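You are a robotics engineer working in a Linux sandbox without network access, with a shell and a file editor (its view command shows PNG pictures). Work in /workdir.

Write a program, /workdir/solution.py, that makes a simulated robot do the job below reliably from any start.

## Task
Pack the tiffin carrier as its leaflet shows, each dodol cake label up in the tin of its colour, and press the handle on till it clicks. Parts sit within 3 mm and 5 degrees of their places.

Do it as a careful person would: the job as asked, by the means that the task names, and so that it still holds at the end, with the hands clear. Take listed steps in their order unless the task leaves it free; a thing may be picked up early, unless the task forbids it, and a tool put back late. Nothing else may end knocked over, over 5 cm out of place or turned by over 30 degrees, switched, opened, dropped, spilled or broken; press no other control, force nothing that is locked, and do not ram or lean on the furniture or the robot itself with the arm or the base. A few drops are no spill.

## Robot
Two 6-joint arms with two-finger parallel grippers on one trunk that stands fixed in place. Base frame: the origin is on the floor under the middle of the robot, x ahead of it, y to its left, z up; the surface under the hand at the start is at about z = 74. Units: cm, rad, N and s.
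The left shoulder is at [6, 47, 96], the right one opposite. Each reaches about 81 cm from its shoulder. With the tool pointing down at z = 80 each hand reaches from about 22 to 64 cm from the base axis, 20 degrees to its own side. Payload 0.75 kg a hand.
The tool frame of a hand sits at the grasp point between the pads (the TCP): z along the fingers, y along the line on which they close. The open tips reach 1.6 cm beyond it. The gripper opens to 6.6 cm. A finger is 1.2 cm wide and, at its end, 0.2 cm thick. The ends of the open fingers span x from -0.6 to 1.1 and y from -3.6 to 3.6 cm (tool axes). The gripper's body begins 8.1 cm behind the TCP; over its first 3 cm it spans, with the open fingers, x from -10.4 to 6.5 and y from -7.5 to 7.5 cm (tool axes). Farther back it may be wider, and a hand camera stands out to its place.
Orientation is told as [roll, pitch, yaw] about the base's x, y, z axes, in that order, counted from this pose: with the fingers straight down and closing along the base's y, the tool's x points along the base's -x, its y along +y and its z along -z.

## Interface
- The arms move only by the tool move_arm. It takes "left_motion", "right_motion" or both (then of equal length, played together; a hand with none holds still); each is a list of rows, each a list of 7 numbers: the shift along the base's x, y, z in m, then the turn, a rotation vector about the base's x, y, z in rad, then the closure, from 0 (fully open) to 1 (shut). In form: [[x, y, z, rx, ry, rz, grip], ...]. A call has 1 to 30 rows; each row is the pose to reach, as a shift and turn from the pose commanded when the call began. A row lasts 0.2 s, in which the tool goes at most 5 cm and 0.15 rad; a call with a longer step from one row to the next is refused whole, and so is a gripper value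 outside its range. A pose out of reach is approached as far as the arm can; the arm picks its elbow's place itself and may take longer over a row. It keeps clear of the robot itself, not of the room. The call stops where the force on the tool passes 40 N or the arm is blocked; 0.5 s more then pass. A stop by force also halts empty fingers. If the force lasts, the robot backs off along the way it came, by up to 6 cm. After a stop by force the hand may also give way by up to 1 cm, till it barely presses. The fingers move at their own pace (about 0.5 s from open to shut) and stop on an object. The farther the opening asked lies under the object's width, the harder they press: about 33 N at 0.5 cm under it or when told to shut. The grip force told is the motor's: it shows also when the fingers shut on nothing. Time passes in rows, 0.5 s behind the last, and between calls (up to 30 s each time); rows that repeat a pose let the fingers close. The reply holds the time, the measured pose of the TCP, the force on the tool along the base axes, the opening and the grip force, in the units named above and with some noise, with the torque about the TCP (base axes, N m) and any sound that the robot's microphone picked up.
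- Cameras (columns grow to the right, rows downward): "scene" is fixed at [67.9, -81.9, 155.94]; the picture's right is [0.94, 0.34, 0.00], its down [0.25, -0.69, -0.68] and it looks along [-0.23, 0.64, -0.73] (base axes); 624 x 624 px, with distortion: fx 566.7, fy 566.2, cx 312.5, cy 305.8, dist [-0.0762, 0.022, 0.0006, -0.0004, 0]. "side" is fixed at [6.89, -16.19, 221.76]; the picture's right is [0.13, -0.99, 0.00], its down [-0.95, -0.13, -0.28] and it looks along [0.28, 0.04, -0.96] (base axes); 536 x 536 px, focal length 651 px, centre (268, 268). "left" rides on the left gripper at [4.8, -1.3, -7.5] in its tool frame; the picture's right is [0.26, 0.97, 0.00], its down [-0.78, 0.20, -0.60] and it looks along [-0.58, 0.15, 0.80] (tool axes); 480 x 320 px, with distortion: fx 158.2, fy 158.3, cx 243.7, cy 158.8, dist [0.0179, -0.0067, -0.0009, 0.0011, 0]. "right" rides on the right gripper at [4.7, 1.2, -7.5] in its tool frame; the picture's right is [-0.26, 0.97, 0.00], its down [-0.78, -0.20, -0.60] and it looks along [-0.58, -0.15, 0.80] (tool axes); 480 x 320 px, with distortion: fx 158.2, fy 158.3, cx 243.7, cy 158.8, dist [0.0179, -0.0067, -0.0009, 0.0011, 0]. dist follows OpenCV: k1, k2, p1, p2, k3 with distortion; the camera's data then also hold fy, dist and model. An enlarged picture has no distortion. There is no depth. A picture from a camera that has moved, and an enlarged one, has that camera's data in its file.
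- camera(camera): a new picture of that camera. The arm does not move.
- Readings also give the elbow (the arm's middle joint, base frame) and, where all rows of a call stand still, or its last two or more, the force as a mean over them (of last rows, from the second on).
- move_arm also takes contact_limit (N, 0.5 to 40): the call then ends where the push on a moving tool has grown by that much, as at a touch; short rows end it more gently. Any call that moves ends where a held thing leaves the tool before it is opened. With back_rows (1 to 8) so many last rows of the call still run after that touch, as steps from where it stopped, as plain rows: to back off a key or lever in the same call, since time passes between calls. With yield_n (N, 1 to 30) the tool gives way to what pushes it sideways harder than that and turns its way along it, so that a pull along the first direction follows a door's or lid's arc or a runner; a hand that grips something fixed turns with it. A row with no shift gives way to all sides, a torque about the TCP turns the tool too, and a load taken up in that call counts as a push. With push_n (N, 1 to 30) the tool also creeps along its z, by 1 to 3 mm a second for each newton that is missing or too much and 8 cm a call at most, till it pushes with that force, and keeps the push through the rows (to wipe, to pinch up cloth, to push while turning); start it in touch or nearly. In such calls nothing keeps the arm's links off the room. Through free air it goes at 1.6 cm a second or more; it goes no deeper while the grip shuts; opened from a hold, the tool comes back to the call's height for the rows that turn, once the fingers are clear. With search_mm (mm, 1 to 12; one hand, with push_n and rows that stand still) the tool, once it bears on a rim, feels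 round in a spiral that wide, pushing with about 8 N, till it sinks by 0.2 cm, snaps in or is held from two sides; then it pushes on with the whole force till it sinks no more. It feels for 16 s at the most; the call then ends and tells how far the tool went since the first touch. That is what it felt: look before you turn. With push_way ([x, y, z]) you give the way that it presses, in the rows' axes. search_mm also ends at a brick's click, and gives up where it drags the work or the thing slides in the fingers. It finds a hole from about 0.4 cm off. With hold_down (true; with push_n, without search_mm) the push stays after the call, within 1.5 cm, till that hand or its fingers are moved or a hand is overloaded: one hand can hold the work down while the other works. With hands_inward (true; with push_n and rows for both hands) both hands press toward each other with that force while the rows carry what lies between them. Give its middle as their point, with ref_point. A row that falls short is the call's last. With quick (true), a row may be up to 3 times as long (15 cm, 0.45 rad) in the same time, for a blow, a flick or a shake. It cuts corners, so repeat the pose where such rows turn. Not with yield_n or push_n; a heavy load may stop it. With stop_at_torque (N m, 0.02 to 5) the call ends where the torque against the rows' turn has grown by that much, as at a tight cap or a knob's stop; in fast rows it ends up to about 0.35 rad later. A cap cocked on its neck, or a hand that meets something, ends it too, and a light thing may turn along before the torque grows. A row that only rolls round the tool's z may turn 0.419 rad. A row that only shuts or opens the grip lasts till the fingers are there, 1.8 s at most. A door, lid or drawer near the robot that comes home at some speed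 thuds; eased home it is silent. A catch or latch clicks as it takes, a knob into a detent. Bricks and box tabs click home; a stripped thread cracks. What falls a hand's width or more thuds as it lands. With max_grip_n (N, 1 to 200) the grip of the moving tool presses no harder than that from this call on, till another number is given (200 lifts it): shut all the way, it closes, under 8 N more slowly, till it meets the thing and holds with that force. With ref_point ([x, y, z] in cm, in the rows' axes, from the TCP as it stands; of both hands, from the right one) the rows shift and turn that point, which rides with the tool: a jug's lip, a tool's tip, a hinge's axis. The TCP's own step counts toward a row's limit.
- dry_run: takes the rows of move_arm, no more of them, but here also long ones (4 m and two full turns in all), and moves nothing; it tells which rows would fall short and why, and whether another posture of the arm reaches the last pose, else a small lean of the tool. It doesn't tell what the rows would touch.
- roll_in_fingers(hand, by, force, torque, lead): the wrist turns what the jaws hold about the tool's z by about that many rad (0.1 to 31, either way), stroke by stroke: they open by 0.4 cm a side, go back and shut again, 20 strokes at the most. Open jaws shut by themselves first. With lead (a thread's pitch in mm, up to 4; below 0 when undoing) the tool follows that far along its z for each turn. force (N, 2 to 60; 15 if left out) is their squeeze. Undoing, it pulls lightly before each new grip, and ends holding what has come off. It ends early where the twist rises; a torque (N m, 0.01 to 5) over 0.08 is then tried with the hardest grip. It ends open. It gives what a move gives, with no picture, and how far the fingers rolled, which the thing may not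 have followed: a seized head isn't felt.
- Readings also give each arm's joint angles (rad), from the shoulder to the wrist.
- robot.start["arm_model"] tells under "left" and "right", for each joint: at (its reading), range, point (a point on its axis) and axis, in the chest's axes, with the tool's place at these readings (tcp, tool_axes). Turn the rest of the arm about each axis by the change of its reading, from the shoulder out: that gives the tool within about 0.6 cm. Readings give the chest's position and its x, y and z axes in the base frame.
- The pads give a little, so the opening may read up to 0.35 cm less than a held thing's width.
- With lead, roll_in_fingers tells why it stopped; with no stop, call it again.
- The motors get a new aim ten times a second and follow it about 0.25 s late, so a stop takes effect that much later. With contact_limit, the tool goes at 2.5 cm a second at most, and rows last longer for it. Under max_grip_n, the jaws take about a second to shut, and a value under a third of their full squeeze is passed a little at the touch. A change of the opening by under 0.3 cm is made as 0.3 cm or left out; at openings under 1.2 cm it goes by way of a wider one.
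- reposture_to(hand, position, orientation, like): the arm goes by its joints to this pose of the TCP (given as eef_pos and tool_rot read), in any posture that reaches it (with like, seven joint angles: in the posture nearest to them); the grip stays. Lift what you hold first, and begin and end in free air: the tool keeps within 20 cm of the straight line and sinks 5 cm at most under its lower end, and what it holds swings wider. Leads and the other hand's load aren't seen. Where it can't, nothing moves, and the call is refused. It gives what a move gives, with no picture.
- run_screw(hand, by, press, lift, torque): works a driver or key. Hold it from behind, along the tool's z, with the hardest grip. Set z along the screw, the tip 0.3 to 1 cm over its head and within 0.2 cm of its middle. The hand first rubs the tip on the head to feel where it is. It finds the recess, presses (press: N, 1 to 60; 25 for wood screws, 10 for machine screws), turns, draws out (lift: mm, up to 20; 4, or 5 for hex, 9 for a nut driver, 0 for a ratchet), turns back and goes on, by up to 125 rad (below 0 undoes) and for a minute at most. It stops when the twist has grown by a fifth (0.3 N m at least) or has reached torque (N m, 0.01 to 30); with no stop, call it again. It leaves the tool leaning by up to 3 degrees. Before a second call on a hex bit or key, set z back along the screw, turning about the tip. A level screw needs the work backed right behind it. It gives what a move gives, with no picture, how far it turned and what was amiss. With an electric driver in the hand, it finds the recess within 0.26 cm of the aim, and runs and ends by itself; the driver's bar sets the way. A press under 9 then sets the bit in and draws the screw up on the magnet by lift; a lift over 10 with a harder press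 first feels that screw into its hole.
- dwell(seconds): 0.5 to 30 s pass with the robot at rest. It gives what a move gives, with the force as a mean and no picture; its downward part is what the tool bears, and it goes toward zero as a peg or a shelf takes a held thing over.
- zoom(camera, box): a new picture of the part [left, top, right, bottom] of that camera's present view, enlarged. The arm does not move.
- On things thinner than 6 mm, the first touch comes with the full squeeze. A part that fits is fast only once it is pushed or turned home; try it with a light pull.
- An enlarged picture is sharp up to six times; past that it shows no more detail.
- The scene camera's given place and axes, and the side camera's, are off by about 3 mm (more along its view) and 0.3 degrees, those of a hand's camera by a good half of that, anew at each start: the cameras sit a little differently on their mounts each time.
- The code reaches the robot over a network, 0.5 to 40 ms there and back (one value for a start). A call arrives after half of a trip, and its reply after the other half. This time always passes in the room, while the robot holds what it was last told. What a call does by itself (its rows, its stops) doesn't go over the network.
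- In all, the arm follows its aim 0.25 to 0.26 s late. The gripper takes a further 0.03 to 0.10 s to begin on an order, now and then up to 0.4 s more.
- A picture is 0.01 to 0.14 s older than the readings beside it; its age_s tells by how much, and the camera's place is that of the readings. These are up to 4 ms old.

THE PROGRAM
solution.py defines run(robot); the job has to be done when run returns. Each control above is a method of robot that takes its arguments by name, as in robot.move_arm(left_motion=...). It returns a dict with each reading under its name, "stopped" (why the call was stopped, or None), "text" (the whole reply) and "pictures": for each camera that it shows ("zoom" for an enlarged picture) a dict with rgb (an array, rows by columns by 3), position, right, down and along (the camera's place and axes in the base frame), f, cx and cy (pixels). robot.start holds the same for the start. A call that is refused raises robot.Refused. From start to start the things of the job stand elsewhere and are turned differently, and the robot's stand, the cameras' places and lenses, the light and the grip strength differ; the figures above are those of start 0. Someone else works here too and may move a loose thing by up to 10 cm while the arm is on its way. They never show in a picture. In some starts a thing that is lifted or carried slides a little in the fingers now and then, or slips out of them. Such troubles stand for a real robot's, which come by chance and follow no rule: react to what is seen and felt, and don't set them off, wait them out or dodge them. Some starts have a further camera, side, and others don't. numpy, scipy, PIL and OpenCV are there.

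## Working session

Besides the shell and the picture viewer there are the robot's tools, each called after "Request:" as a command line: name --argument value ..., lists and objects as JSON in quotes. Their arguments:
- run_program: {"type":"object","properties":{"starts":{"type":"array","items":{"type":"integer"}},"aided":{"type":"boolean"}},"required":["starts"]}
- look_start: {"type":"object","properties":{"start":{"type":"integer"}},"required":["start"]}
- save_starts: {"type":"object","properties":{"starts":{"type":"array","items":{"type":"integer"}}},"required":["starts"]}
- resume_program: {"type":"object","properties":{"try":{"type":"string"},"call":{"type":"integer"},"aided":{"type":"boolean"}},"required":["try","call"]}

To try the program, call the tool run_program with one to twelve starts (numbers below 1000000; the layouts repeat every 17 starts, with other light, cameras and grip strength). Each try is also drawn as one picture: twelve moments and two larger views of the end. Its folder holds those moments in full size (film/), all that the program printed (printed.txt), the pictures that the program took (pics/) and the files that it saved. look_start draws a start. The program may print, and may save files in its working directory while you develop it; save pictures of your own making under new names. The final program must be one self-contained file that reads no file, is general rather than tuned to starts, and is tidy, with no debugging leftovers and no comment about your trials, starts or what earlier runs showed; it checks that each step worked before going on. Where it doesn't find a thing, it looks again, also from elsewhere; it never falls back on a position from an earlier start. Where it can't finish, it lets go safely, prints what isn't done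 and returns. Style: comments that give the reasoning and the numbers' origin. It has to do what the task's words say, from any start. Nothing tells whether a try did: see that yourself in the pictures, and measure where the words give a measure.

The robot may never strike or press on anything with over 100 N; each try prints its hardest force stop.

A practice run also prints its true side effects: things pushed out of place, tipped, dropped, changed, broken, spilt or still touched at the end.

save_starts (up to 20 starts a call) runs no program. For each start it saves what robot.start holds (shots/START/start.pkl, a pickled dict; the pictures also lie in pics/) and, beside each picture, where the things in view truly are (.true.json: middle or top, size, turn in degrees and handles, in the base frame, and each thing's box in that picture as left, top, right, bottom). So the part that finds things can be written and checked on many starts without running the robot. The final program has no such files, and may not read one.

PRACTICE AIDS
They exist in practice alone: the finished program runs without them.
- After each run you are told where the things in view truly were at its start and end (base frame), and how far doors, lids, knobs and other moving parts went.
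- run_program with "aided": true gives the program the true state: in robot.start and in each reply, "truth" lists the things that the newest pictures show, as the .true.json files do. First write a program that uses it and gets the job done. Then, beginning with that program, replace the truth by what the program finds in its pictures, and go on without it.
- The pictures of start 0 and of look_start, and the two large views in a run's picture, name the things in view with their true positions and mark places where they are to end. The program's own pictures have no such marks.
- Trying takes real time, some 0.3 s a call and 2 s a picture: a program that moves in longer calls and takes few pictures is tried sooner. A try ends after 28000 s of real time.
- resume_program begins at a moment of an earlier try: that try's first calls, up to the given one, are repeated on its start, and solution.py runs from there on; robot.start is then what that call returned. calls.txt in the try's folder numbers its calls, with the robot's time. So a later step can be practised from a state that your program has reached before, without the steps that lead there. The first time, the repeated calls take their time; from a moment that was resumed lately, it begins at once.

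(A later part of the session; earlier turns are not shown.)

View /workdir/tmp/m1.png

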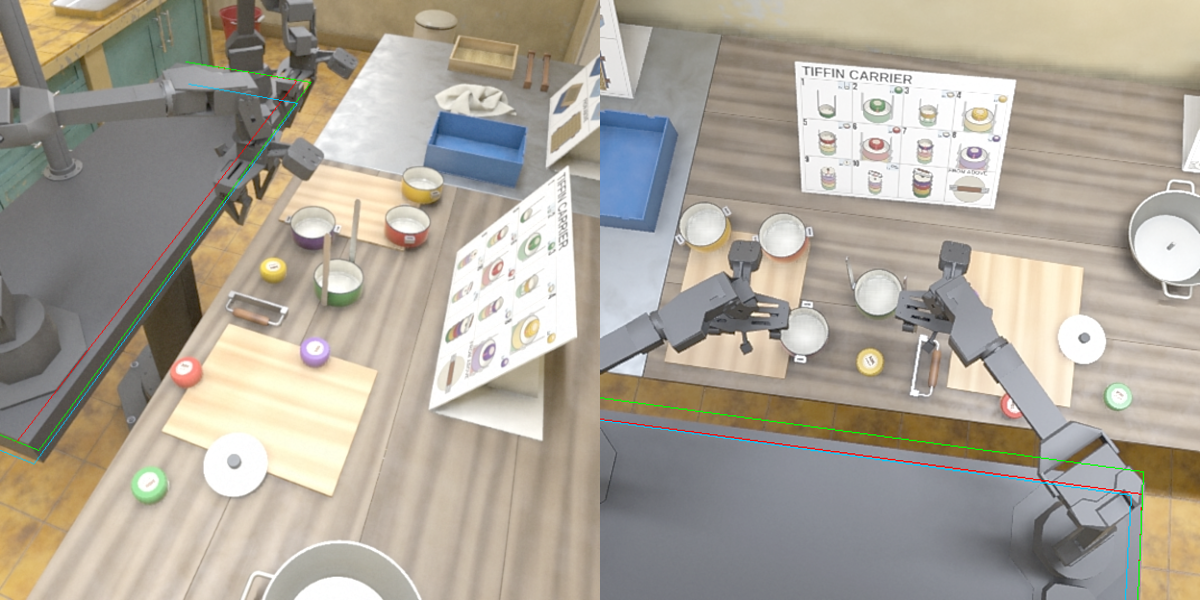

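```bash
cd /workdir; wc -l src/*.py; cat src/10_maths.py src/20_arm.py src/30_shapes.py src/35_parts.py
```

```text
  118 src/10_maths.py
  204 src/20_arm.py
  141 src/30_shapes.py
  149 src/35_parts.py
  263 src/40_vision.py
  134 src/50_survey.py
  155 src/60_cell.py
  330 src/70_plan.py
  358 src/80_work.py
 1852 total
import copy
import functools
import itertools
import math
from collections import namedtuple

import cv2
import numpy as np
from scipy import ndimage
from scipy.spatial import ConvexHull
from scipy.spatial.transform import Rotation

# ----------------------------------------------------------------------------
# Poses: 4 x 4 matrices, lengths in cm, angles in rad
# ----------------------------------------------------------------------------

X, Y, Z = np.eye(3)
DOWN = np.diag([-1.0, 1.0, -1.0])  # the tool's axes at roll = pitch = yaw = 0
DEG = math.pi / 180
norm = np.linalg.norm


class Trouble(Exception):
    """A step did not work; the text says what was seen or felt."""


def unit(v):
    v = np.asarray(v, float)
    return v / np.maximum(norm(v, axis=-1, keepdims=True), 1e-12)


def turn(v):
    """The rotation matrix of a rotation vector."""
    return cv2.Rodrigues(np.asarray(v, float).reshape(3, 1))[0]


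def rotvec(R):
    return Rotation.from_matrix(R).as_rotvec()


def swing(a, b):
    """The shortest rotation that takes direction a to direction b."""
    axis = np.cross(unit(a), unit(b))
    return turn(unit(axis) * math.atan2(norm(axis), unit(a) @ unit(b)))


def pose(R=np.eye(3), p=(0, 0, 0)):
    T = np.eye(4)
    T[:3, :3], T[:3, 3] = R, p
    return T


def upright(p, yaw):
    """A level pose, or an array of them."""
    T = np.zeros(np.shape(yaw) + (4, 4)) + np.eye(4)
    T[..., :3, 0], T[..., :3, 1], T[..., :3, 3] = heading(yaw), heading(yaw + math.pi / 2), p
    return T


def inverse(T):
    return pose(T[:3, :3].T, -T[:3, :3].T @ T[:3, 3])


def moved(T, points):
    """Points in T's axes, told in the outer ones; for an array of poses, once for each."""
    return np.asarray(points, float) @ np.swapaxes(T[..., :3, :3], -1, -2) + (T[:3, 3] if T.ndim == 2 else T[:, None, :3, 3])


def shifted(T, step):
    return pose(T[:3, :3], T[:3, 3] + step)


def backed(T, distance):
    """A tool pose drawn back along its fingers."""
    return shifted(T, -distance * T[:3, 2])


def nudged(T, d):
    """T shifted by d[:3] and turned about its own origin by d[3:], in base axes."""
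    return pose(turn(d[3:]) @ T[:3, :3], T[:3, 3] + d[:3])


def difference(A, B):
    """The d for which nudged(A, d) is B."""
    return np.r_[B[:3, 3] - A[:3, 3], rotvec(B[:3, :3] @ A[:3, :3].T)]


def yaw_of(T):
    return math.atan2(T[1, 0], T[0, 0])


def tilt_of(T):
    return math.acos(np.clip(T[2, 2], -1, 1))


def wrap(angle, period=2 * math.pi):
    return (angle + period / 2) % period - period / 2


def bearing(v):
    return math.atan2(v[1], v[0])


def from_segment(points, a, b):
    """The points' distances from the segment a..b."""
    along = (((points - a) * (b - a)).sum(-1) / ((b - a) ** 2).sum(-1)).clip(0, 1)
    return norm(points - a - along[..., None] * (b - a), axis=-1)


def camera_pose(picture):
    axes = np.c_[picture["right"], picture["down"], picture["along"]]
    return pose(Rotation.from_matrix(axes).as_matrix(), picture["position"])


def heading(angle):
    angle = np.asarray(angle, float)
    return np.stack([np.cos(angle), np.sin(angle), 0 * angle], -1)


# ----------------------------------------------------------------------------
# The arms
# ----------------------------------------------------------------------------

FULL_OPENING = 6.6
# Link lengths, from the joint points of robot.start["arm_model"].
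UPPER_ARM, FOREARM, WRIST_TO_TCP = np.array([5.96, 0, 30.0]), 30.0, 20.0
FOREARM_RADIUS = 3.2
LINK_TO_TOOL = np.array([[0, 0, 1.0], [0, 1, 0], [-1, 0, 0]])
JOINTS = [0, 1, 3, 4, 5, 6]  # the third of the seven readings is a fixed joint
# Friction makes each joint trail its command. This is that lag, measured by stepping the
# joints to and fro, less its scatter: a correction should fall short rather than overshoot.
JOINT_LAG = np.array([1.5, 11.5, 5.5, 2, 2, 0.5]) / 1000
JOINT_MARGIN = np.array([0.15, 0.06, 0.15, 0.15, 0.15, 0.2])  # to the joints' ends, for corrections
STRETCH = 58.5  # the arm is straight at 60.6 from shoulder to wrist; the rest is for corrections


class Arm:
    """One arm: its kinematics, and moves that make up for the joints' friction.

    The tool lies some degrees and millimetres from where the motors read it.
    That error is learnt from pictures, and all poses given here are true ones.
    Rows are always reckoned from the latest reading, so a stopped call leaves
    nothing out of step.
    """

    def __init__(self, robot, hand):
        self.robot, self.hand, self.other = robot, hand, None
        self.note(robot.start)
        model = robot.start["arm_model"][hand]
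        self.shoulder = np.array(model["point"][1]) + robot.start["chest position"]
        self.limits = np.array(model["range"])[JOINTS]
        self.side = 1 if hand == "left" else -1
        self.mirror = np.array([-self.side, 1, 1, -self.side, 1, -self.side])
        self.mount = inverse(self.read) @ camera_pose(robot.start["pictures"][hand])
        self.trailing = np.zeros(6)  # -1..1: on which side of its play each joint lies
        self.error, self.errors = np.zeros(6), []
        self.closure = 0.0
        self.load, self.hold = None, np.eye(4)  # the part in the fingers, its pose in tool axes

    def note(self, reply):
        R = Rotation.from_euler("xyz", reply[self.hand + "_tool_rot"]).as_matrix()
        self.read = pose(R @ DOWN, reply[self.hand + "_eef_pos"])
        self.angles = np.array(reply[self.hand + "_joint angles"])[JOINTS]
        self.opening = reply[self.hand + "_opening"]

    def command(self, rows, **options):
        reply = self.robot.move_arm(**{self.hand + "_motion": rows}, **options)
        for arm in (self, self.other):
            arm.note(reply)
        if reply["stopped"] and "left the tool" in reply["stopped"]:
            self.load = None
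        if self.load:
            self.load.T = self.tool @ self.hold
        if reply["stopped"]:
            raise Trouble(f"the {self.hand} arm {reply['stopped']}")
        return reply

    @property
    def tool(self):
        return nudged(self.read, self.error)

    @property
    def shape(self):
        return gripper_shape(round(self.opening, 1), self.side)

    @property
    def points(self):
        """Points on the hand and the arm's links, for the other arm to keep clear of."""
        elbow, wrist, _ = self.links(self.angles)
        bones = np.vstack([np.linspace(self.shoulder, elbow, 8), np.linspace(elbow, wrist, 8)])
        return np.vstack([moved(self.tool, self.shape.cloud)]
                         + [bones + FOREARM_RADIUS * k * way for way in (X, Y, Z) for k in (-1, 1)])

    def learn(self, true):
        self.error = difference(self.read, true)
        self.errors.append((true, self.error))

    def recall(self, goal):
        """Take on the error last seen in the posture most like goal's; less, the less alike."""
        def apart(entry):
            return norm(entry[0][:3, 3] - goal[:3, 3]) + 30 * norm(entry[0][:3, 2] - goal[:3, 2])
        if self.errors:
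            nearest = min(reversed(self.errors), key=lambda entry: apart(entry) // 5)
            self.error = nearest[1] * math.exp(-(apart(nearest) / 50) ** 2)

    def links(self, q):
        """Elbow, wrist and tool pose at joint angles q."""
        q = q * self.mirror
        waist = turn(Z * q[0])
        fore = waist @ turn(Y * (q[1] + q[2] - math.pi / 2))
        hand = fore @ turn(X * q[3]) @ turn(Y * q[4]) @ turn(X * q[5])
        elbow = self.shoulder + waist @ turn(Y * q[1]) @ UPPER_ARM
        wrist = elbow + FOREARM * fore[:, 0]
        return elbow, wrist, pose(hand @ LINK_TO_TOOL, wrist + WRIST_TO_TCP * hand[:, 0])

    def stretch(self, T):
        """Distance from shoulder to wrist, for one pose or an array of them."""
        return norm(T[..., :3, 3] - WRIST_TO_TCP * T[..., :3, 2] - self.shoulder, axis=-1)

    def distance(self, points):
        """How far points lie from the shoulder, seen from above."""
        return norm((points - self.shoulder)[..., :2], axis=-1)

    def effort(self, T):
        """How awkward an array of poses is, from the stretch and the roll; infinite out of reach."""
        out = unit((T[..., :3, 3] - self.shoulder) * [1, 1, 0])
        natural = unit(np.cross(T[..., :3, 2], np.cross(Z, out)))
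        roll = np.arccos(np.clip((natural * T[..., :3, 0]).sum(-1), -1, 1))
        stretch = self.stretch(T)
        return np.where(stretch < STRETCH, 0.04 * (stretch - 54).clip(0) + 0.02 * roll ** 2, np.inf)

    def solve(self, T, near=None):
        """Joint angles for a tool pose, elbow up; with near, the wrist posture next to it."""
        w = T[:3, 3] - WRIST_TO_TCP * T[:3, 2] - self.shoulder
        upper = norm(UPPER_ARM)
        d = np.clip(norm(w), 5, upper + FOREARM - 1e-3)
        waist, rise = math.atan2(w[1], w[0]), math.atan2(w[2], math.hypot(w[0], w[1]))
        shoulder = (math.atan2(UPPER_ARM[2], UPPER_ARM[0]) - rise
                    - math.acos((upper ** 2 + d * d - FOREARM ** 2) / (2 * upper * d)))
        dip = math.acos((FOREARM ** 2 + d * d - upper ** 2) / (2 * FOREARM * d)) - rise
        W = (turn(Z * waist) @ turn(Y * dip)).T @ T[:3, :3] @ LINK_TO_TOOL.T
        q = self.mirror * [waist, shoulder, dip - shoulder + math.pi / 2,
                           math.atan2(W[1, 0], -W[2, 0]), math.acos(np.clip(W[0, 0], -1, 1)),
                           math.atan2(W[0, 1], W[0, 2])]
        if near is not None:
            flipped = q * [1, 1, 1, 1, -1, 1] + [0, 0, 0, math.pi, 0, math.pi]
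            q = min((near + wrap(k - near) for k in (q, flipped)), key=lambda k: norm(k - near))
        return q

    def reaches(self, T, stretch=STRETCH, margin=JOINT_MARGIN):
        """Whether T can be held with room for corrections, the wrist bent well off straight."""
        if not 22 < self.stretch(T) < stretch:
            return False
        q = self.solve(T)
        return bool(np.all(q > self.limits[:, 0] + margin) and np.all(q < self.limits[:, 1] - margin)
                    and q[4] > 0.25 and abs(q[3]) < 2.0)

    def follow(self, path, rest=2, **options):
        """Go through the poses of path, one to a row, and stay for rest more rows."""
        path = [nudged(T, -self.error) for T in list(path) + [path[-1]] * rest]
        while path:
            part, path = path[:30], path[30:]
            q = self.solve(self.read, self.angles)
            origin = self.links(q + JOINT_LAG * self.trailing)[2]
            rows, last = [], np.zeros(6)
            for T in part:
                ahead = self.solve(T, q)
                # A joint counts as having turned round once it is to go back by 2 mrad.
                self.trailing = np.clip(self.trailing + (ahead - q) / 0.001, -1, 1)
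                q = ahead
                d = difference(origin, self.links(q + JOINT_LAG * self.trailing)[2])
                # Rows are refused beyond 5 cm and 0.15 rad.
                d = last + (d - last) / max(1, norm((d - last)[:3]) / 4.9, norm((d - last)[3:]) / 0.145)
                rows.append([*map(float, d[:3] / 100), *map(float, d[3:]), self.closure])
                last = d
            reply = self.command(rows, **options)
        return reply

    def line(self, goal, step=3.0, start=None):
        """Poses along the straight line to goal, step cm or 0.12 rad apart."""
        start = self.tool if start is None else start
        d = difference(start, goal)
        count = max(1, math.ceil(max(norm(d[:3]) / step, norm(d[3:]) / 0.12)))
        return [nudged(start, d * k / count) for k in range(1, count + 1)]

    def sweep(self, goal, step=3.0, start=None):
        """Poses on an arc round the shoulder to goal; the tool turns as the joints would."""
        start = self.tool if start is None else start
        a, b = self.solve(start), self.solve(goal)
        ends = [T[:3, 3] - self.shoulder for T in (start, goal)]
        ends = [np.array([math.hypot(*p[:2]), bearing(p), p[2]]) for p in ends]
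        radial, around, rise = ends[1] - ends[0]
        length = norm([radial, around * max(ends[0][0], ends[1][0]), rise])
        count = max(1, math.ceil(max(length / step, np.abs(b - a).max() / 0.11,
                                     norm(difference(start, goal)[3:]) / 0.11)))
        path = []
        for share in np.arange(1, count + 1) / count:
            radius, angle, z = ends[0] + share * (ends[1] - ends[0])
            path.append(pose(self.links(a + share * (b - a))[2][:3, :3],
                             self.shoulder + radius * heading(angle) + z * Z))
        return path

    def go(self, goal, step=3.0, **options):
        return self.follow(self.line(goal, step), **options)

    def settle(self, goal, within, tries=4):
        """Go to goal and correct till the readings are within so many cm of it.

        Each try ends about 1 mm off, by chance, however small or slow its step.
        """
        for _ in range(tries):
            d = difference(self.tool, goal)
            if max(norm(d[:2]), abs(d[2]) / 2, 5 * norm(d[3:])) < within:
                break
            self.go(goal, 1.5)

    def grip(self, opening, force=200):
        self.closure = float(np.clip(1 - opening / FULL_OPENING, 0, 1))
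        self.command([[0, 0, 0, 0, 0, 0, self.closure]] * 3, max_grip_n=force)




# ----------------------------------------------------------------------------
# Shapes of the parts and of the gripper (measured in enlarged pictures)
# ----------------------------------------------------------------------------

def corners(xs, ys, zs):
    return np.array([[x, y, z] for x in xs for y in ys for z in zs], float)


def circle(radius, z, count=16):
    return radius * heading(np.arange(count) * 2 * math.pi / count) + Z * z


class Solid:
    """A convex body, kept as its face planes."""

    def __init__(self, vertices):
        self.vertices = np.asarray(vertices, float)
        planes = np.unique(ConvexHull(self.vertices).equations.round(5), axis=0)
        self.normals, self.offsets = planes[:, :3], planes[:, 3]

    def raised(self, height):
        return Solid(self.vertices + Z * height)

    def distance(self, points):
        """No more than the points' distance from the body; below zero inside it."""
        return (points @ self.normals.T + self.offsets).max(-1)

    def hides(self, points, eye, grow):
        outside = points @ self.normals.T + self.offsets - grow
        rate = (eye - points) @ self.normals.T
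        t = -outside / np.where(np.abs(rate) < 1e-9, 1e-9, rate)
        return np.where(rate < 0, t, 0).max(1).clip(0) < np.where(rate >= 0, t, 1).min(1).clip(None, 1)


class Wall:
    """A thin upright tube with a floor: a tin."""

    def __init__(self, radius, low, high):
        self.radius, self.low, self.high = radius, low, high
        self.vertices = np.vstack([circle(radius, z, 32) for z in np.linspace(low, high, 3)])

    def raised(self, height):
        return Wall(self.radius, self.low + height, self.high + height)

    def hides(self, points, eye, grow):
        d = eye - points
        a = (d[:, :2] ** 2).sum(1) + 1e-9
        b = (d[:, :2] * points[:, :2]).sum(1) / a
        t = (self.low + 0.6 - points[:, 2]) / (d[:, 2] + 1e-9)  # 0.6: just over the rim of a tin below
        hidden = (t > 0) & (t < 1) & (norm((points + t[:, None] * d)[:, :2], axis=1) < self.radius)
        square = b * b - ((points[:, :2] ** 2).sum(1) - (self.radius + max(grow, 0)) ** 2) / a
        for sign in (-1, 1):
            t = -b + sign * np.sqrt(square.clip(0))
            z = points[:, 2] + t * d[:, 2]
            hidden |= (square > 0) & (t > 0) & (t < 1) & (z > self.low - grow) & (z < self.high + grow)
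        return hidden


class Shape:
    """The edges by which a part is recognised, and the bodies that hide things.

    An edge sample is a point, its tangent, the way to its lighter side (zero
    if either may be lighter), a direction from which alone it shows (zero if
    from any), and whether it tells the part's turn about its own axis.
    """

    def __init__(self):
        self.samples, self.barrels, self.solids = np.zeros((0, 13)), np.zeros((0, 8)), []

    def cloud(self):
        """Points on the shape, about 6 mm apart, to measure clearances to."""
        points = np.vstack([self.samples[:, :3], self.barrels[:, :3]] + [s.vertices for s in self.solids])
        return points[np.unique(np.round(points / 0.6), axis=0, return_index=True)[1]]

    def hull(self):
        """A coarse convex body round the shape, to measure a carried part's clearances from."""
        ways = corners(*[(-1, 0, 1)] * 3)
        return Solid(self.cloud[np.unique((self.cloud @ ways.T).argmax(0))])

    def add(self, points, tangents, lighter=0, facing=0, keyed=False):
        blank = np.zeros_like(points)
        self.samples = np.vstack([self.samples, np.c_[points, blank + tangents, blank + lighter,
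                                                      blank + facing, blank[:, 0] + keyed]])

    def line(self, a, b, gap=0.25, facing=0):
        a, b = np.array(a, float), np.array(b, float)
        count = max(1, round(norm(b - a) / gap))
        self.add(a + np.outer((np.arange(count) + 0.5) / count, b - a), unit(b - a), 0, facing, True)

    def loop(self, points, gap=0.25):
        for a, b in zip(points, np.roll(points, 1, 0)):
            self.line(a, b, gap)

    def ring(self, radius, z, count, lighter=0, facing=0):
        """lighter: +1 outside, -1 inside; facing: +1 its near half only, -1 its far half."""
        out = circle(1, 0, count)
        self.add(out * radius + Z * z, np.cross(Z, out), lighter * out, facing * out)

    def box(self, xs, ys, zs, gap=0.25):
        c = corners(xs, ys, zs)
        for i in range(8):
            for bit in (1, 2, 4):
                if not i & bit:
                    self.line(c[i], c[i | bit], gap)
        self.solids.append(Solid(c))

    def barrel(self, a, b, radius, gap=0.4, end_radius=None):
        """A cylinder or slim cone from a to b, known by its two outlines."""
        a, b = np.array(a, float), np.array(b, float)
        count, growth = max(1, round(norm(b - a) / gap)), (end_radius or radius) - radius
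        share = (np.arange(count)[:, None] + 0.5) / count
        rows = np.c_[a + share * (b - a), 0 * share + unit(b - a), radius + share * growth,
                     0 * share + growth / norm(b - a)]
        self.barrels = np.vstack([self.barrels, rows])

    def include(self, other, height):
        """Take in another shape, raised by height. It has some play, so its small keyed edges count less."""
        kept = (other.samples[:, 12] == 0) | (np.arange(len(other.samples)) % 5 == 0)
        self.samples = np.vstack([self.samples, other.samples[kept] + height * np.eye(13)[2]])
        self.barrels = np.vstack([self.barrels, other.barrels + height * np.eye(8)[2]])
        self.solids += [solid.raised(height) for solid in other.solids]

    def edges(self, eye):
        """All samples as seen from eye (in the part's axes), and which of them show."""
        middle, axis, radius, flare = np.split(self.barrels, [3, 6, 7], 1)
        sight = np.cross(axis, np.cross(eye - middle, axis))
        lean = (radius / norm(sight, axis=1, keepdims=True)).clip(0, 1)
        outs = [lean * unit(sight) + side * np.sqrt(1 - lean ** 2) * np.cross(axis, unit(sight)) for side in (-1, 1)]
        s = np.vstack([self.samples] + [np.c_[middle + radius * out, axis + flare * out, np.zeros((len(out), 7))]
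                                        for out in outs])
        return s, (((eye - s[:, :3]) * s[:, 9:12]).sum(1) >= 0) & ~self.hides(s[:, :3], eye, -0.02)

    def hides(self, points, eye, grow):
        hidden = np.zeros(len(points), bool)
        for solid in self.solids:
            hidden |= solid.hides(points, eye, grow)
        return hidden

# A tin's axes: origin in the middle of its rim, z up, x through its lugs or straps.
RIM, WALL, TIN_HEIGHT, PITCH = 5.0, 4.86, 4.5, 4.0  # WALL: the middle of the wall
STRAP, STRAP_TOP, LUG_BOTTOM = 5.7, 15.4, -1.65
CAKE_RADIUS, CAKE_HEIGHT = 2.8, 2.6  # a cake's origin is the middle of its label
SKIRT, KNOB_TOP = 0.6, 2.2  # below and above the lid's origin, which sits in the rim's plane
GRIP_HEIGHT, GRIP_RADIUS = 4.0, 0.9  # the handle's origin is under the middle of its bar
BOARD = np.array([15.0, 12.5, 0.8])  # half its length, half its width, its thickness
TABLE = 74.0
FLOOR = -4.1  # of a tin, inside

# The leaflet's steps in their order, each with the height of the part's origin over the base's rim.
SEATS = {"green cake": FLOOR + CAKE_HEIGHT}
for level, colour in enumerate(("yellow", "red", "purple"), 1):
    SEATS[colour + " tin"] = level * PITCH
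    SEATS[colour + " cake"] = level * PITCH + FLOOR + CAKE_HEIGHT
SEATS.update(lid=3 * PITCH, handle=STRAP_TOP - 1.2)


def bowl():
    """A tin without lugs: a dark rim, light inside."""
    shape = Shape()
    shape.ring(4.765, 0, 90, -1, 1)
    shape.ring(4.765, -0.16, 90, -1, -1)
    shape.ring(5.015, 0, 48, 1, -1)
    shape.ring(5.015, -0.11, 48, 0, 1)
    shape.ring(4.94, -3.92, 36, 0, 1)
    shape.barrel([0, 0, -3.92], [0, 0, -0.3], 4.94)
    shape.solids.append(Wall(WALL, -TIN_HEIGHT, -0.05))
    return shape


def tin_shape():
    shape = bowl()
    for k in (-1, 1):
        shape.box([5.17 * k, 6.24 * k], [-1.025, 1.025], [LUG_BOTTOM, -0.64], 0.2)
        shape.loop(corners([5.48 * k, 5.925 * k], [-0.71, 0.71], [-0.64])[[0, 1, 3, 2]], 0.2)
    return shape


def base_shape():
    shape = bowl()
    for x in (-STRAP, STRAP):
        shape.box([x - 0.15, x + 0.15], [-0.6, 0.6], [-3.7, 14.8], 0.6)
        shape.loop([[x, -0.6, 14.8], [x, -0.25, STRAP_TOP], [x, 0.25, STRAP_TOP], [x, 0.6, 14.8]], 0.2)
    return shape


def cake_shape():
    shape = Shape()
    shape.ring(1.505, 0, 36, -1)  # the white label, and the coloured ring on it
    shape.ring(1.38, 0, 24, 1)
    shape.ring(1.27, 0, 24, -1)
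    shape.ring(2.78, -0.46, 72, 0, -1)
    shape.ring(2.72, -CAKE_HEIGHT, 72, 0, 1)
    shape.barrel([0, 0, -2.4], [0, 0, -0.5], 2.78, 0.2)
    shape.solids.append(Solid(np.vstack([circle(2.7, -2.55), circle(2.7, -0.45), circle(2.45, 0)])))
    return shape


def lid_shape():
    shape = Shape()
    shape.ring(5.045, 0.24, 100, 0, -1)
    shape.ring(5.045, 0, 100, 0, 1)
    shape.ring(4.62, -SKIRT, 72, 0, 1)
    shape.ring(1.085, 1.93, 36, 1, -1)  # the dark knob
    shape.ring(1.085, 0.71, 36, 1, 1)
    shape.barrel([0, 0, 0.75], [0, 0, 1.85], 1.085, 0.2)
    shape.solids.append(Solid(np.vstack([circle(5, 0.03), circle(5, 0.2), circle(1, 0.65)])))
    shape.solids.append(Solid(np.vstack([circle(4.6, -SKIRT), circle(4.6, 0)])))
    shape.solids.append(Solid(np.vstack([circle(1.03, 0.7), circle(1.03, 1.9)])))
    return shape


@functools.cache
def carrier_shape(packed):
    """The base with the parts named in packed; cakes lie too deep to tell anything."""
    shape = base_shape()
    for name in packed:
        if not name.endswith("cake"):
            shape.include(KINDS[name.split()[-1]].shape, SEATS[name])
    return shape


def handle_shape():
    shape = Shape()
    top = Z * GRIP_HEIGHT
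    shape.box([-5.17, 5.17], [-1.0, 1.0], [0.02, 0.38], 0.5)
    shape.barrel(top - 2.5 * X, top + 2.5 * X, GRIP_RADIUS, 0.2)
    shape.solids.append(Solid(np.vstack([circle(r, x)[:, ::-1] + top for r, x in
                                         ((0.62, -3.55), (0.86, -2.5), (0.86, 2.5), (0.62, 3.55))])))
    for k in (-1, 1):
        shape.box([5.17 * k, 6.24 * k], [-1.02, 1.02], [0, 1.47], 0.3)
        shape.barrel(top + 2.6 * k * X, top + 3.6 * k * X, GRIP_RADIUS, 0.2, 0.66)
        shape.loop(circle(0.66, 3.6 * k)[:, ::-1] + top)
        bend = [[k * (4.7 + math.sin(a)), 0, 3.0 + math.cos(a)] for a in np.linspace(0, math.pi / 2, 5)]
        rod = [top + 3.7 * k * X, *bend, [STRAP * k, 0, 1.6]]
        for a, b in zip(rod, rod[1:]):
            shape.barrel(a, b, 0.235)
    return shape


@functools.cache
def gripper_shape(opening, side):
    """The gripper's bodies in tool axes: two fingers, their rail, two cameras, the wrist."""
    shape, g = Shape(), opening / 2
    for k in (-1, 1):
        shape.solids.append(Solid(np.vstack([
            corners([-0.6, 0.65], [k * g, k * (g + 0.25)], [1.6]),
            corners([-2.05, 2.05], [k * (g + 0.3), k * (g + 2.2)], [-3.6]),
            corners([-2.65, 2.65], [k * (g + 0.6), k * (g + 2.7)], [-5.4, -6.2]),
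            corners([-2.2, 1.7], [k * (g + 0.7), k * (g + 2.6)], [-8.1])])))
    for box in (([-3.2, 2.2], [-7.5, 7.5], [-9.9, -7.8]),
                ([3.6, 6.5], [-1.25 * side - 2.2, -1.25 * side + 2.2], [-9.6, -7.7]),
                ([-10.4, -6.5], [-2.2, 2.2], [-12.9, -8.9]),
                ([-6.5, -4], [-1.3, 1.3], [-12.6, -11]),
                ([-4, 2.5], [-2.8, 2.8], [-22, -9.9])):
        shape.solids.append(Solid(corners(*box)))
    return shape


@functools.cache
def finger_shape(opening):
    """All that a hand's own camera sees of it."""
    shape = Shape()
    shape.solids = gripper_shape(opening, 1).solids[:2]
    return shape


def board_shape():
    shape = Shape()
    shape.loop(corners([-BOARD[0], BOARD[0]], [-BOARD[1], BOARD[1]], [0])[[0, 1, 3, 2]], 0.5)
    return shape


# rest: height of the origin over the surface it lies on. foot: radius of what touches that
# surface. span: half its width from above. opening: of the fingers on the way in. force: of the grip; a cake
# dents from 7 N on.
Kind = namedtuple("Kind", "shape rest foot span opening force")
KINDS = {
    "base": Kind(base_shape(), TIN_HEIGHT, 4.9, RIM, 2.8, 200),
    "tin": Kind(tin_shape(), TIN_HEIGHT, 4.9, RIM, 2.8, 200),
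    "cake": Kind(cake_shape(), CAKE_HEIGHT, CAKE_RADIUS, CAKE_RADIUS, FULL_OPENING, 4.5),
    "lid": Kind(lid_shape(), SKIRT, 4.7, 5.1, 4.5, 200),
    "handle": Kind(handle_shape(), 1.0, 6.7, 3.0, 3.4, 200),
    "board": Kind(board_shape(), BOARD[2], 0, 0, 0, 0),
}
BOWL = bowl()
```

```bash
cd /workdir; cat src/40_vision.py src/50_survey.py
```

```text
# ----------------------------------------------------------------------------
# Seeing: fitting the shapes' edges to the edges in pictures
# ----------------------------------------------------------------------------

def doubts(across, height, tilt, spin):
    """Standard deviations of a pose: shifts along, then turns about the base's axes."""
    return np.array([across, across, height, tilt, tilt, spin])


SURE = doubts(1e-3, 1e-3, 1e-5, 1e-5)
# Fixed draws from a normal distribution, to spread trial poses over a doubt.
DRAWS = np.vstack([np.zeros(6), np.random.default_rng(0).normal(size=(399, 6))])


class Body:
    """A shape at a pose T, believed beforehand to lie within doubt of prior."""

    def __init__(self, shape, T, doubt=SURE):
        self.shape, self.T, self.prior, self.doubt = shape, T, T, doubt


class View:
    """An undistorted picture. T, in doubt like a body's pose, is the pose of what
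    carries the camera: the tool for a hand's camera, else the camera itself."""

    def __init__(self, picture, doubt=SURE, tool=None):
        told = camera_pose(picture)
        self.T = self.prior = told if tool is None else tool
        self.mount, self.doubt = inverse(self.T) @ told, doubt
        self.f, self.centre = picture["f"], np.array([picture["cx"], picture["cy"]])
        self.rgb = np.asarray(picture["rgb"], np.float32)
        self.size = np.array(self.rgb.shape[1::-1])
        self.screens = []  # (shape, the body or view whose pose it has or None for this view, margin)
        # The root evens out contrast between dark and light surroundings. Colour is
        # tripled, as wood on wood differs in little else, and smoothed more, being grainier.
        root = np.sqrt(self.rgb / 255 + 0.01)
        self.image = (cv2.GaussianBlur(root, (0, 0), 0.7)
                      + 2 * cv2.GaussianBlur(root - root.mean(2, keepdims=True), (0, 0), 1.3))
        self.cache = {}

    @property
    def camera(self):
        return self.T @ self.mount

    def project(self, points):
        C = self.camera
        c = (points - C[:3, 3]) @ C[:3, :3]
        return self.centre + self.f * c[..., :2] / np.maximum(c[..., 2:], 0.1)

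    def scale(self, point):
        """Pixels to a centimetre near point."""
        return self.f / max(moved(inverse(self.camera), point)[2], 1.0)

    def from_above(self, middle, reach, scale=8.0):
        """The picture as if the camera looked straight down at the square round middle.

        In it, a thing that is moved over the table keeps its size and nearly its outline.
        """
        eye, size = self.camera[:3, 3], int(2 * reach * scale)
        centre = size / 2 + scale * (eye - middle)[:2] * [1, -1]
        square = corners([-reach, reach], [-reach, reach], [0]) / 4 + middle
        warp = cv2.getPerspectiveTransform(
            np.float32(self.project(square)), np.float32(size / 2 + scale * (square - middle)[:, :2] * [1, -1]))
        rgb = cv2.warpPerspective(self.rgb, warp, (size, size), borderMode=cv2.BORDER_REPLICATE)
        return View(dict(rgb=rgb, position=eye, right=X, down=-Y, along=-Z, f=scale * (eye - middle)[2],
                         cx=centre[0], cy=centre[1]))

    def screen(self, *bodies):
        self.screens += [(body.shape, body, 0.08) for body in bodies]

    def shows(self, points, own=None):
        """Which points are in the picture and behind no screen but the body own."""
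        uv = self.project(points)
        seen = np.all((uv > 2) & (uv < self.size - 3), -1)
        for shape, owner, margin in self.screens:
            if (owner or self) is not own:
                back = inverse((owner or self).T)
                seen &= ~shape.hides(moved(back, points), moved(back, self.camera[:3, 3]), margin)
        return seen

    def read(self, image, uv):
        flat = np.asarray(uv, np.float32).reshape(-1, uv.shape[-2], 2)
        values = cv2.remap(image, flat, None, cv2.INTER_LINEAR, borderMode=cv2.BORDER_REPLICATE)
        return values.reshape(uv.shape[:-1] + image.shape[2:])

    def slope(self, blur):
        """The colours' slopes along both picture axes at this blur, and a faint edge's slope."""
        blur = round(2 * max(blur, 0.8)) / 2
        if blur not in self.cache:
            smooth = cv2.GaussianBlur(self.image, (0, 0), blur)
            dx, dy = (cv2.Sobel(smooth, cv2.CV_32F, *k, scale=1 / 8) for k in ((1, 0), (0, 1)))
            grain = np.median(np.hypot(dx[::4, ::4], dy[::4, ::4]).sum(2))
            self.cache[blur] = dx, dy, max(2.5 * grain, 0.02 / blur)
        return self.cache[blur]

    def strength(self, uv, normals, signs, blur):
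        """0..1: how much of an edge lies at uv across the normals, lighter where signs say."""
        dx, dy, faint = self.slope(blur)
        return edge_strength(self.read(dx, uv), self.read(dy, uv), normals, signs, faint)

    def strength_maps(self, step, border):
        """The strength at every step-th pixel, for 16 normals with a sign and 8 without."""
        if (step, border) not in self.cache:
            dx, dy, faint = self.slope(0.6 * step)
            maps = [edge_strength(dx[::step, ::step], dy[::step, ::step],
                                  np.float32(heading(k * math.pi / 8)[:2]), np.float32(k < 16), faint)
                    for k in range(24)]
            self.cache[step, border] = np.pad(np.float32(maps), ((0, 0), (border, border + 1), (border, border + 1)))
        return self.cache[step, border]

    def outline(self, body, keyed=None):
        """The body's edge samples that show: their points, pixels, normals and signs."""
        T = body.T
        s, seen = body.shape.edges(moved(inverse(T), self.camera[:3, 3]))
        s = s[seen if keyed is None else seen & ((s[:, 12] > 0) == keyed)]
        s = s[self.shows(moved(T, s[:, :3]), body)]
        points = moved(T, s[:, :3])
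        uv = self.project(points)
        tangents = unit(self.project(points + 0.01 * s[:, 3:6] @ T[:3, :3].T) - uv)
        normals = tangents[:, ::-1] * [1, -1]
        lighter = self.project(points + 0.01 * s[:, 6:9] @ T[:3, :3].T) - uv
        return points, uv, normals, np.sign((lighter * normals).sum(1).round(9))

    def rates(self, points, normals, pivot):
        """Pixels by which points cross their edges for each of six motions about pivot."""
        C = self.camera
        c = (points - C[:3, 3]) @ C[:3, :3]
        across = (np.c_[normals, -(normals * c[:, :2]).sum(1) / c[:, 2]] * self.f / c[:, 2:]) @ C[:3, :3].T
        return np.c_[across, np.cross(points - pivot, across)]

    def colour(self, points):
        """Hue (degrees), saturation and value of the median colour at points."""
        rgb = np.median(self.read(self.rgb, self.project(points)), 0) / 255
        return cv2.cvtColor(np.float32([[rgb]]), cv2.COLOR_RGB2HSV)[0, 0]


def edge_strength(dx, dy, normals, signs, faint):
    """Slope across an edge counts for it and slope along it against it; it saturates past faint."""
    across = dx * normals[..., :1] + dy * normals[..., 1:]
    along = dy * normals[..., :1] - dx * normals[..., 1:]
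    ones = np.ones(3, np.float32)
    size = (np.where(signs == 0, np.abs(across) @ ones, signs * (across @ ones)) - np.abs(along) @ ones).clip(0)
    return size / (size + faint)


def match(views, body, keyed=None):
    """0..1: the mean edge strength under the body's outline; little if little of it shows."""
    total, count = 0.0, 0
    for view in views:
        _, uv, normals, signs = view.outline(body, keyed)
        if len(uv):
            total += view.strength(uv, normals, signs, 1.0).sum()
            count += len(uv)
    return total / (count + 10)


def edge_offsets(view, body, reach):
    """For each edge sample: its point, normal, the offset (px) to the picture's edge, a weight."""
    points, uv, normals, signs = view.outline(body)
    if len(uv) == 0:
        return points, normals, np.zeros(0), np.zeros(0)
    reach = max(reach * view.scale(body.T[:3, 3]), 2.0)
    ticks = np.linspace(-reach, reach, 21)
    profile = view.strength(uv[:, None] + ticks[:, None] * normals[:, None], normals[:, None],
                            signs[:, None], reach / 8)
    left, mid, right = profile[:, :-2], profile[:, 1:-1], profile[:, 2:]
    merit = mid * ((mid > left) & (mid >= right)) * np.exp(-1.5 * (ticks[1:-1] / reach) ** 2)
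    best = (np.arange(len(uv)), merit.argmax(1))
    fine = 0.5 * (left[best] - right[best]) / np.minimum(left[best] - 2 * mid[best] + right[best], -1e-6)
    return (points, normals, ticks[1:-1][best[1]] + fine.clip(-0.5, 0.5) * (ticks[1] - ticks[0]),
            mid[best] ** 2 * (merit[best] > 0))


def adjust(views, bodies, reach=0.3, rounds=6):
    """Fit bodies and cameras together by least squares on the edge offsets.

    Edges are sought within reach cm at first and ever nearer after. The priors
    hold whatever the pictures leave open.
    """
    free = [*views, *bodies]
    stiffness = np.diag(np.concatenate([k.doubt for k in free]) ** -2.0)
    for span in np.geomspace(reach, 0.1, rounds):
        rows, offsets, weights, widths = [], [], [], []
        for v, view in enumerate(views):
            for b, body in enumerate(bodies, len(views)):
                points, normals, offset, weight = edge_offsets(view, body, span)
                J = np.zeros((len(points), len(free), 6))
                J[:, b] = view.rates(points, normals, body.T[:3, 3])
                J[:, v] = -view.rates(points, normals, view.T[:3, 3])
                rows.append(J.reshape(len(points), 6 * len(free)))
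                offsets.append(offset)
                weights.append(weight)
                widths.append(np.full(len(points), max(0.35 * span * view.scale(body.T[:3, 3]), 0.7)))
        J, offset, weight, width = (np.concatenate(k) for k in (rows, offsets, weights, widths))
        pull = np.concatenate([difference(k.T, k.prior) for k in free])
        d = 0 * pull
        for _ in range(4):
            # Edge errors are far from independent, hence twice the width as their deviation.
            w = weight / (1 + ((offset - J @ d) / width) ** 2) ** 2 / (2 * width) ** 2
            d = np.linalg.solve(J.T @ (w[:, None] * J) + stiffness, J.T @ (w * offset) + stiffness @ pull)
        for k, step in zip(free, d.reshape(-1, 6)):
            k.T = nudged(k.T, step)


def scan(view, body, poses, reach, grain=0.15, keyed=None, apart=None):
    """Try each of poses at every shift across the line of sight, up to reach cm in steps of grain.

    Gives (score, pose) pairs, the best first: one for each of poses or, with
    apart, one for each place that is the best within so many cm.
    """
    start, scale = body.T, view.scale(body.T[:3, 3])
    step = max(2, round(grain * scale))
    border = 4 * math.ceil(reach * scale / step / 4)
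    maps, width = view.strength_maps(step, border), 2 * border + 1
    scores = np.zeros((len(poses), width, width), np.float32)
    for score, body.T in zip(scores, poses):
        _, uv, normals, signs = view.outline(body, keyed)
        sector = np.round(np.arctan2(normals[:, 1], normals[:, 0]) * 8 / math.pi).astype(int)
        sector = np.where(signs == 0, 16 + sector % 8, (sector + 8 * (signs < 0)) % 16)
        picks = np.c_[sector, np.round(uv / step).astype(int)][::1 + len(uv) // 200]
        for k, u, v in picks:
            score += maps[k, v:v + width, u:u + width]
        score /= len(picks) + 10
    body.T = start
    if apart is None:
        peaks = [(k, *divmod(score.argmax(), width)) for k, score in enumerate(scores)]
    else:
        best = scores.max(0)
        tops = np.argwhere((best == ndimage.maximum_filter(best, round(2 * apart * scale / step))) & (best > 0.1))
        peaks = [(scores[:, v, u].argmax(), v, u) for v, u in tops]
    peaks.sort(key=lambda peak: -scores[peak])
    return [(scores[k, v, u], shifted(poses[k], view.camera[:3, :2] @ [u - border, v - border] * step / scale))
            for k, v, u in peaks]


def seek(view, body, doubt, reach, trials=60):
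    """The score and the pose, within about doubt of the body's, that suit this one picture best.

    Edge fits stick at wrong edges a few millimetres off, so the most promising
    of many trial poses are fitted, and then poses close to the best of these.
    """
    kept = body.T, body.prior, body.doubt, view.T, view.prior, view.doubt
    guess, view.prior, view.doubt, body.doubt = body.T, view.T, SURE, doubt
    poses, fits = [nudged(guess, d * doubt) for d in DRAWS[:trials]], []
    for grain, count in ((0.2, 4), (0.1, 3)):
        for _, T in scan(view, body, poses, reach, grain)[:count]:
            body.T, body.prior = T, pose(guess[:3, :3], T[:3, 3])
            adjust([view], [body])
            unlikely = ((difference(guess, body.T) / doubt)[3:] ** 2).sum()
            fits.append((match([view], body) - 0.003 * unlikely, body.T))
        best = max(fits, key=lambda fit: fit[0])
        poses, reach = [nudged(best[1], 0.4 * d * doubt) for d in DRAWS[:1 + trials // 2]], min(reach, 0.8)
    body.T, body.prior, body.doubt, view.T, view.prior, view.doubt = kept
    return best


def best_spin(view, body, span):
    """The body's pose when turned about its own axis, by up to span, to suit its keyed edges."""
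    turns = [body.T @ pose(turn(Z * a)) for a in np.arange(-span, span, 2 * DEG)]
    found = scan(view, body, turns, 0.3, 0.07, keyed=True)[0][1]
    return pose(found[:3, :3], body.T[:3, 3])



# ----------------------------------------------------------------------------
# Recognising the parts
# ----------------------------------------------------------------------------

# Hue in degrees and saturation. Both are needed: the purple tin's glossy wall
# takes on the table's brown, which brings its hue close to red but leaves it pale.
COLOURS = {"green": (105, 0.47), "yellow": (43, 0.78), "red": (7, 0.70), "purple": (285, 0.42)}
SEEN = 0.4  # parts match their edges by 0.5 to 0.85, a bare table or a wrong place by 0.35 or less


class Part(Body):
    def __init__(self, name, T):
        self.name, self.kind = name, name.split()[-1]
        self.sizes, self.level = KINDS[self.kind], False
        super().__init__(self.sizes.shape, T)

    @property
    def round(self):
        return self.kind in ("cake", "lid")

    @property
    def points(self):
        return moved(self.T, self.shape.cloud)

    @property
    def centre(self):
        """Its middle, in its own axes."""
        return Z * 2.45 * (self.kind == "handle")

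    @property
    def middle(self):
        return moved(self.T, self.centre)

    @property
    def footprint(self):
        """Points round what it rests on, in its own axes."""
        if self.kind == "handle":
            return np.vstack([corners([-6.2, 0, 6.2], [0], [0, 1.5]), corners([-3, 0, 3], [0], [GRIP_HEIGHT])])
        return circle(self.sizes.foot, -self.sizes.rest)

    @property
    def discs(self):
        """Seen from above, discs round these points of it cover it; their radius is its span."""
        reach = {"handle": 4.3, "tin": 1.3, "base": 0.9}.get(self.kind, 0)
        return self.centre + np.outer([-1, -0.33, 0.33, 1] if reach else [0], reach * X)

    def doubts(self, shift, angle):
        """A doubt about this part's pose; a round part's turn about its axis is left alone."""
        return doubts(shift, shift, angle, 1e-5 if self.round else angle)

    def flat(self, p, yaw):
        """Its pose with the middle over p, when it lies as now but on a flat surface at p's height."""
        R = turn(Z * yaw)
        if self.kind == "handle":  # on its side; the grip is thinner than the bar is wide and droops a little
            R = R @ turn(X * math.copysign(92 * DEG, self.T[2, 1]))
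        return pose(R, p + Z * self.sizes.rest - (R @ self.centre) * [1, 1, 0])


def lying_ways(kind):
    """The rotations in which a kind of thing may lie; the edge of a board tilts it."""
    if kind in ("board", "base"):
        return [turn(Z * a * DEG) for a in range(0, 180, 2 if kind == "board" else 5)]
    if kind == "handle":
        return [turn(Z * a * DEG) @ turn(X * roll * DEG) for a in range(0, 360, 8) for roll in (90, 78, 102)]
    most = math.asin(BOARD[2] / KINDS[kind].foot)
    return [np.eye(3)] + [turn(heading(2 * math.pi * k / count) * tilt)
                          for count, tilt in ((6, most / 2), (12, most)) for k in range(count)]


def leads(view, middle, reach, kind, shape):
    """(score, pose) of the places within reach of middle that look like shape, a thing of that kind."""
    top = view.from_above(middle + 2 * Z, reach + (20 if kind in ("board", "base") else 7))
    poses = [pose(R, middle + Z * (KINDS[kind].rest + BOARD[2] / 2 * (kind != "board"))) for R in lying_ways(kind)]
    return [(score, T) for score, T in scan(top, Body(shape, poses[0]), poses, reach, 0.25, apart=3)[:6]
            if score > 0.35 and view.shows(T[None, :3, 3])[0]]


def colour_name(view, points, paled=False):
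    """The nearest of the four colours, if any is near. Glare leaves a paled surface its hue alone."""
    hue, saturation, _ = view.colour(points)
    apart = {name: norm((s if paled else saturation) * heading(hue * DEG) - s * heading(h * DEG))
             for name, (h, s) in COLOURS.items()}
    name = min(apart, key=apart.get)
    return name if apart[name] < 0.4 and saturation > 0.15 else None


def wooden(view, points, hue):
    seen, saturation, _ = view.colour(points)
    return abs(wrap(seen - hue, 360)) < 20 and saturation > 0.2


def name_of(view, kind, T):
    """What the colours make of a thing of this kind at T; None if they don't suit the kind."""
    front = heading(bearing(moved(inverse(T), view.camera[:3, 3])) + np.linspace(-0.9, 0.9, 21))
    if kind in ("tin", "base"):
        colour = colour_name(view, moved(T, RIM * front - 1.2 * Z))
        if kind == "base":
            return "base" if colour == "green" else None
        return colour and colour + " tin"
    if kind == "cake":
        colour = (colour_name(view, moved(T, circle(2.0, 0)), paled=True)
                  or colour_name(view, moved(T, CAKE_RADIUS * front - 0.7 * Z), paled=True))
        white_label = view.colour(moved(T, circle(1.1, 0)))[1] < 0.35
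        return colour + " cake" if colour and white_label else None
    if kind == "lid":
        knob, disc = (view.colour(moved(T, circle(*ring))) for ring in ((0.5, 1.9), (3.8, 0.3)))
        return kind if knob[2] < 0.8 * disc[2] and disc[1] < 0.3 else None
    if kind == "board":
        return kind if wooden(view, moved(T, circle(9, 0, 32)), 35) else None
    return kind if wooden(view, moved(T, np.outer(np.linspace(-3, 3, 13), X) + GRIP_HEIGHT * Z), 22) else None


def find(view, part, reach, angle=0.07, spin=0.3):
    """Seek part within reach of where it is thought to be: the score and the pose in this view."""
    if part.kind != "tin":
        return seek(view, part, part.doubts(0.3, angle), reach)
    # The lugs are too small to steer the search, so the turn is found afterwards.
    start, part.shape = part.T, BOWL
    _, part.T = seek(view, part, doubts(0.3, 0.3, angle, 1e-5), reach)
    part.shape = part.sizes.shape
    part.T = best_spin(view, part, spin)
    found, part.T = seek(view, part, part.doubts(0.15, 0.03), 0.2, 2), start
    return found


def rest_on(view, part, height, doubt):
    """Fit part to a view, given the height of its origin: that tells the distance better than its size."""
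    eye = view.camera[:3, 3]
    part.T = shifted(part.T, (part.T[:3, 3] - eye) * (height - part.T[2, 3]) / (part.T[2, 3] - eye[2]))
    part.prior, part.doubt = part.T, part.doubts(2.0, 0.1)
    part.doubt[2] = doubt
    adjust([view], [part], 0.25, 5)
    return match([view], part)
```

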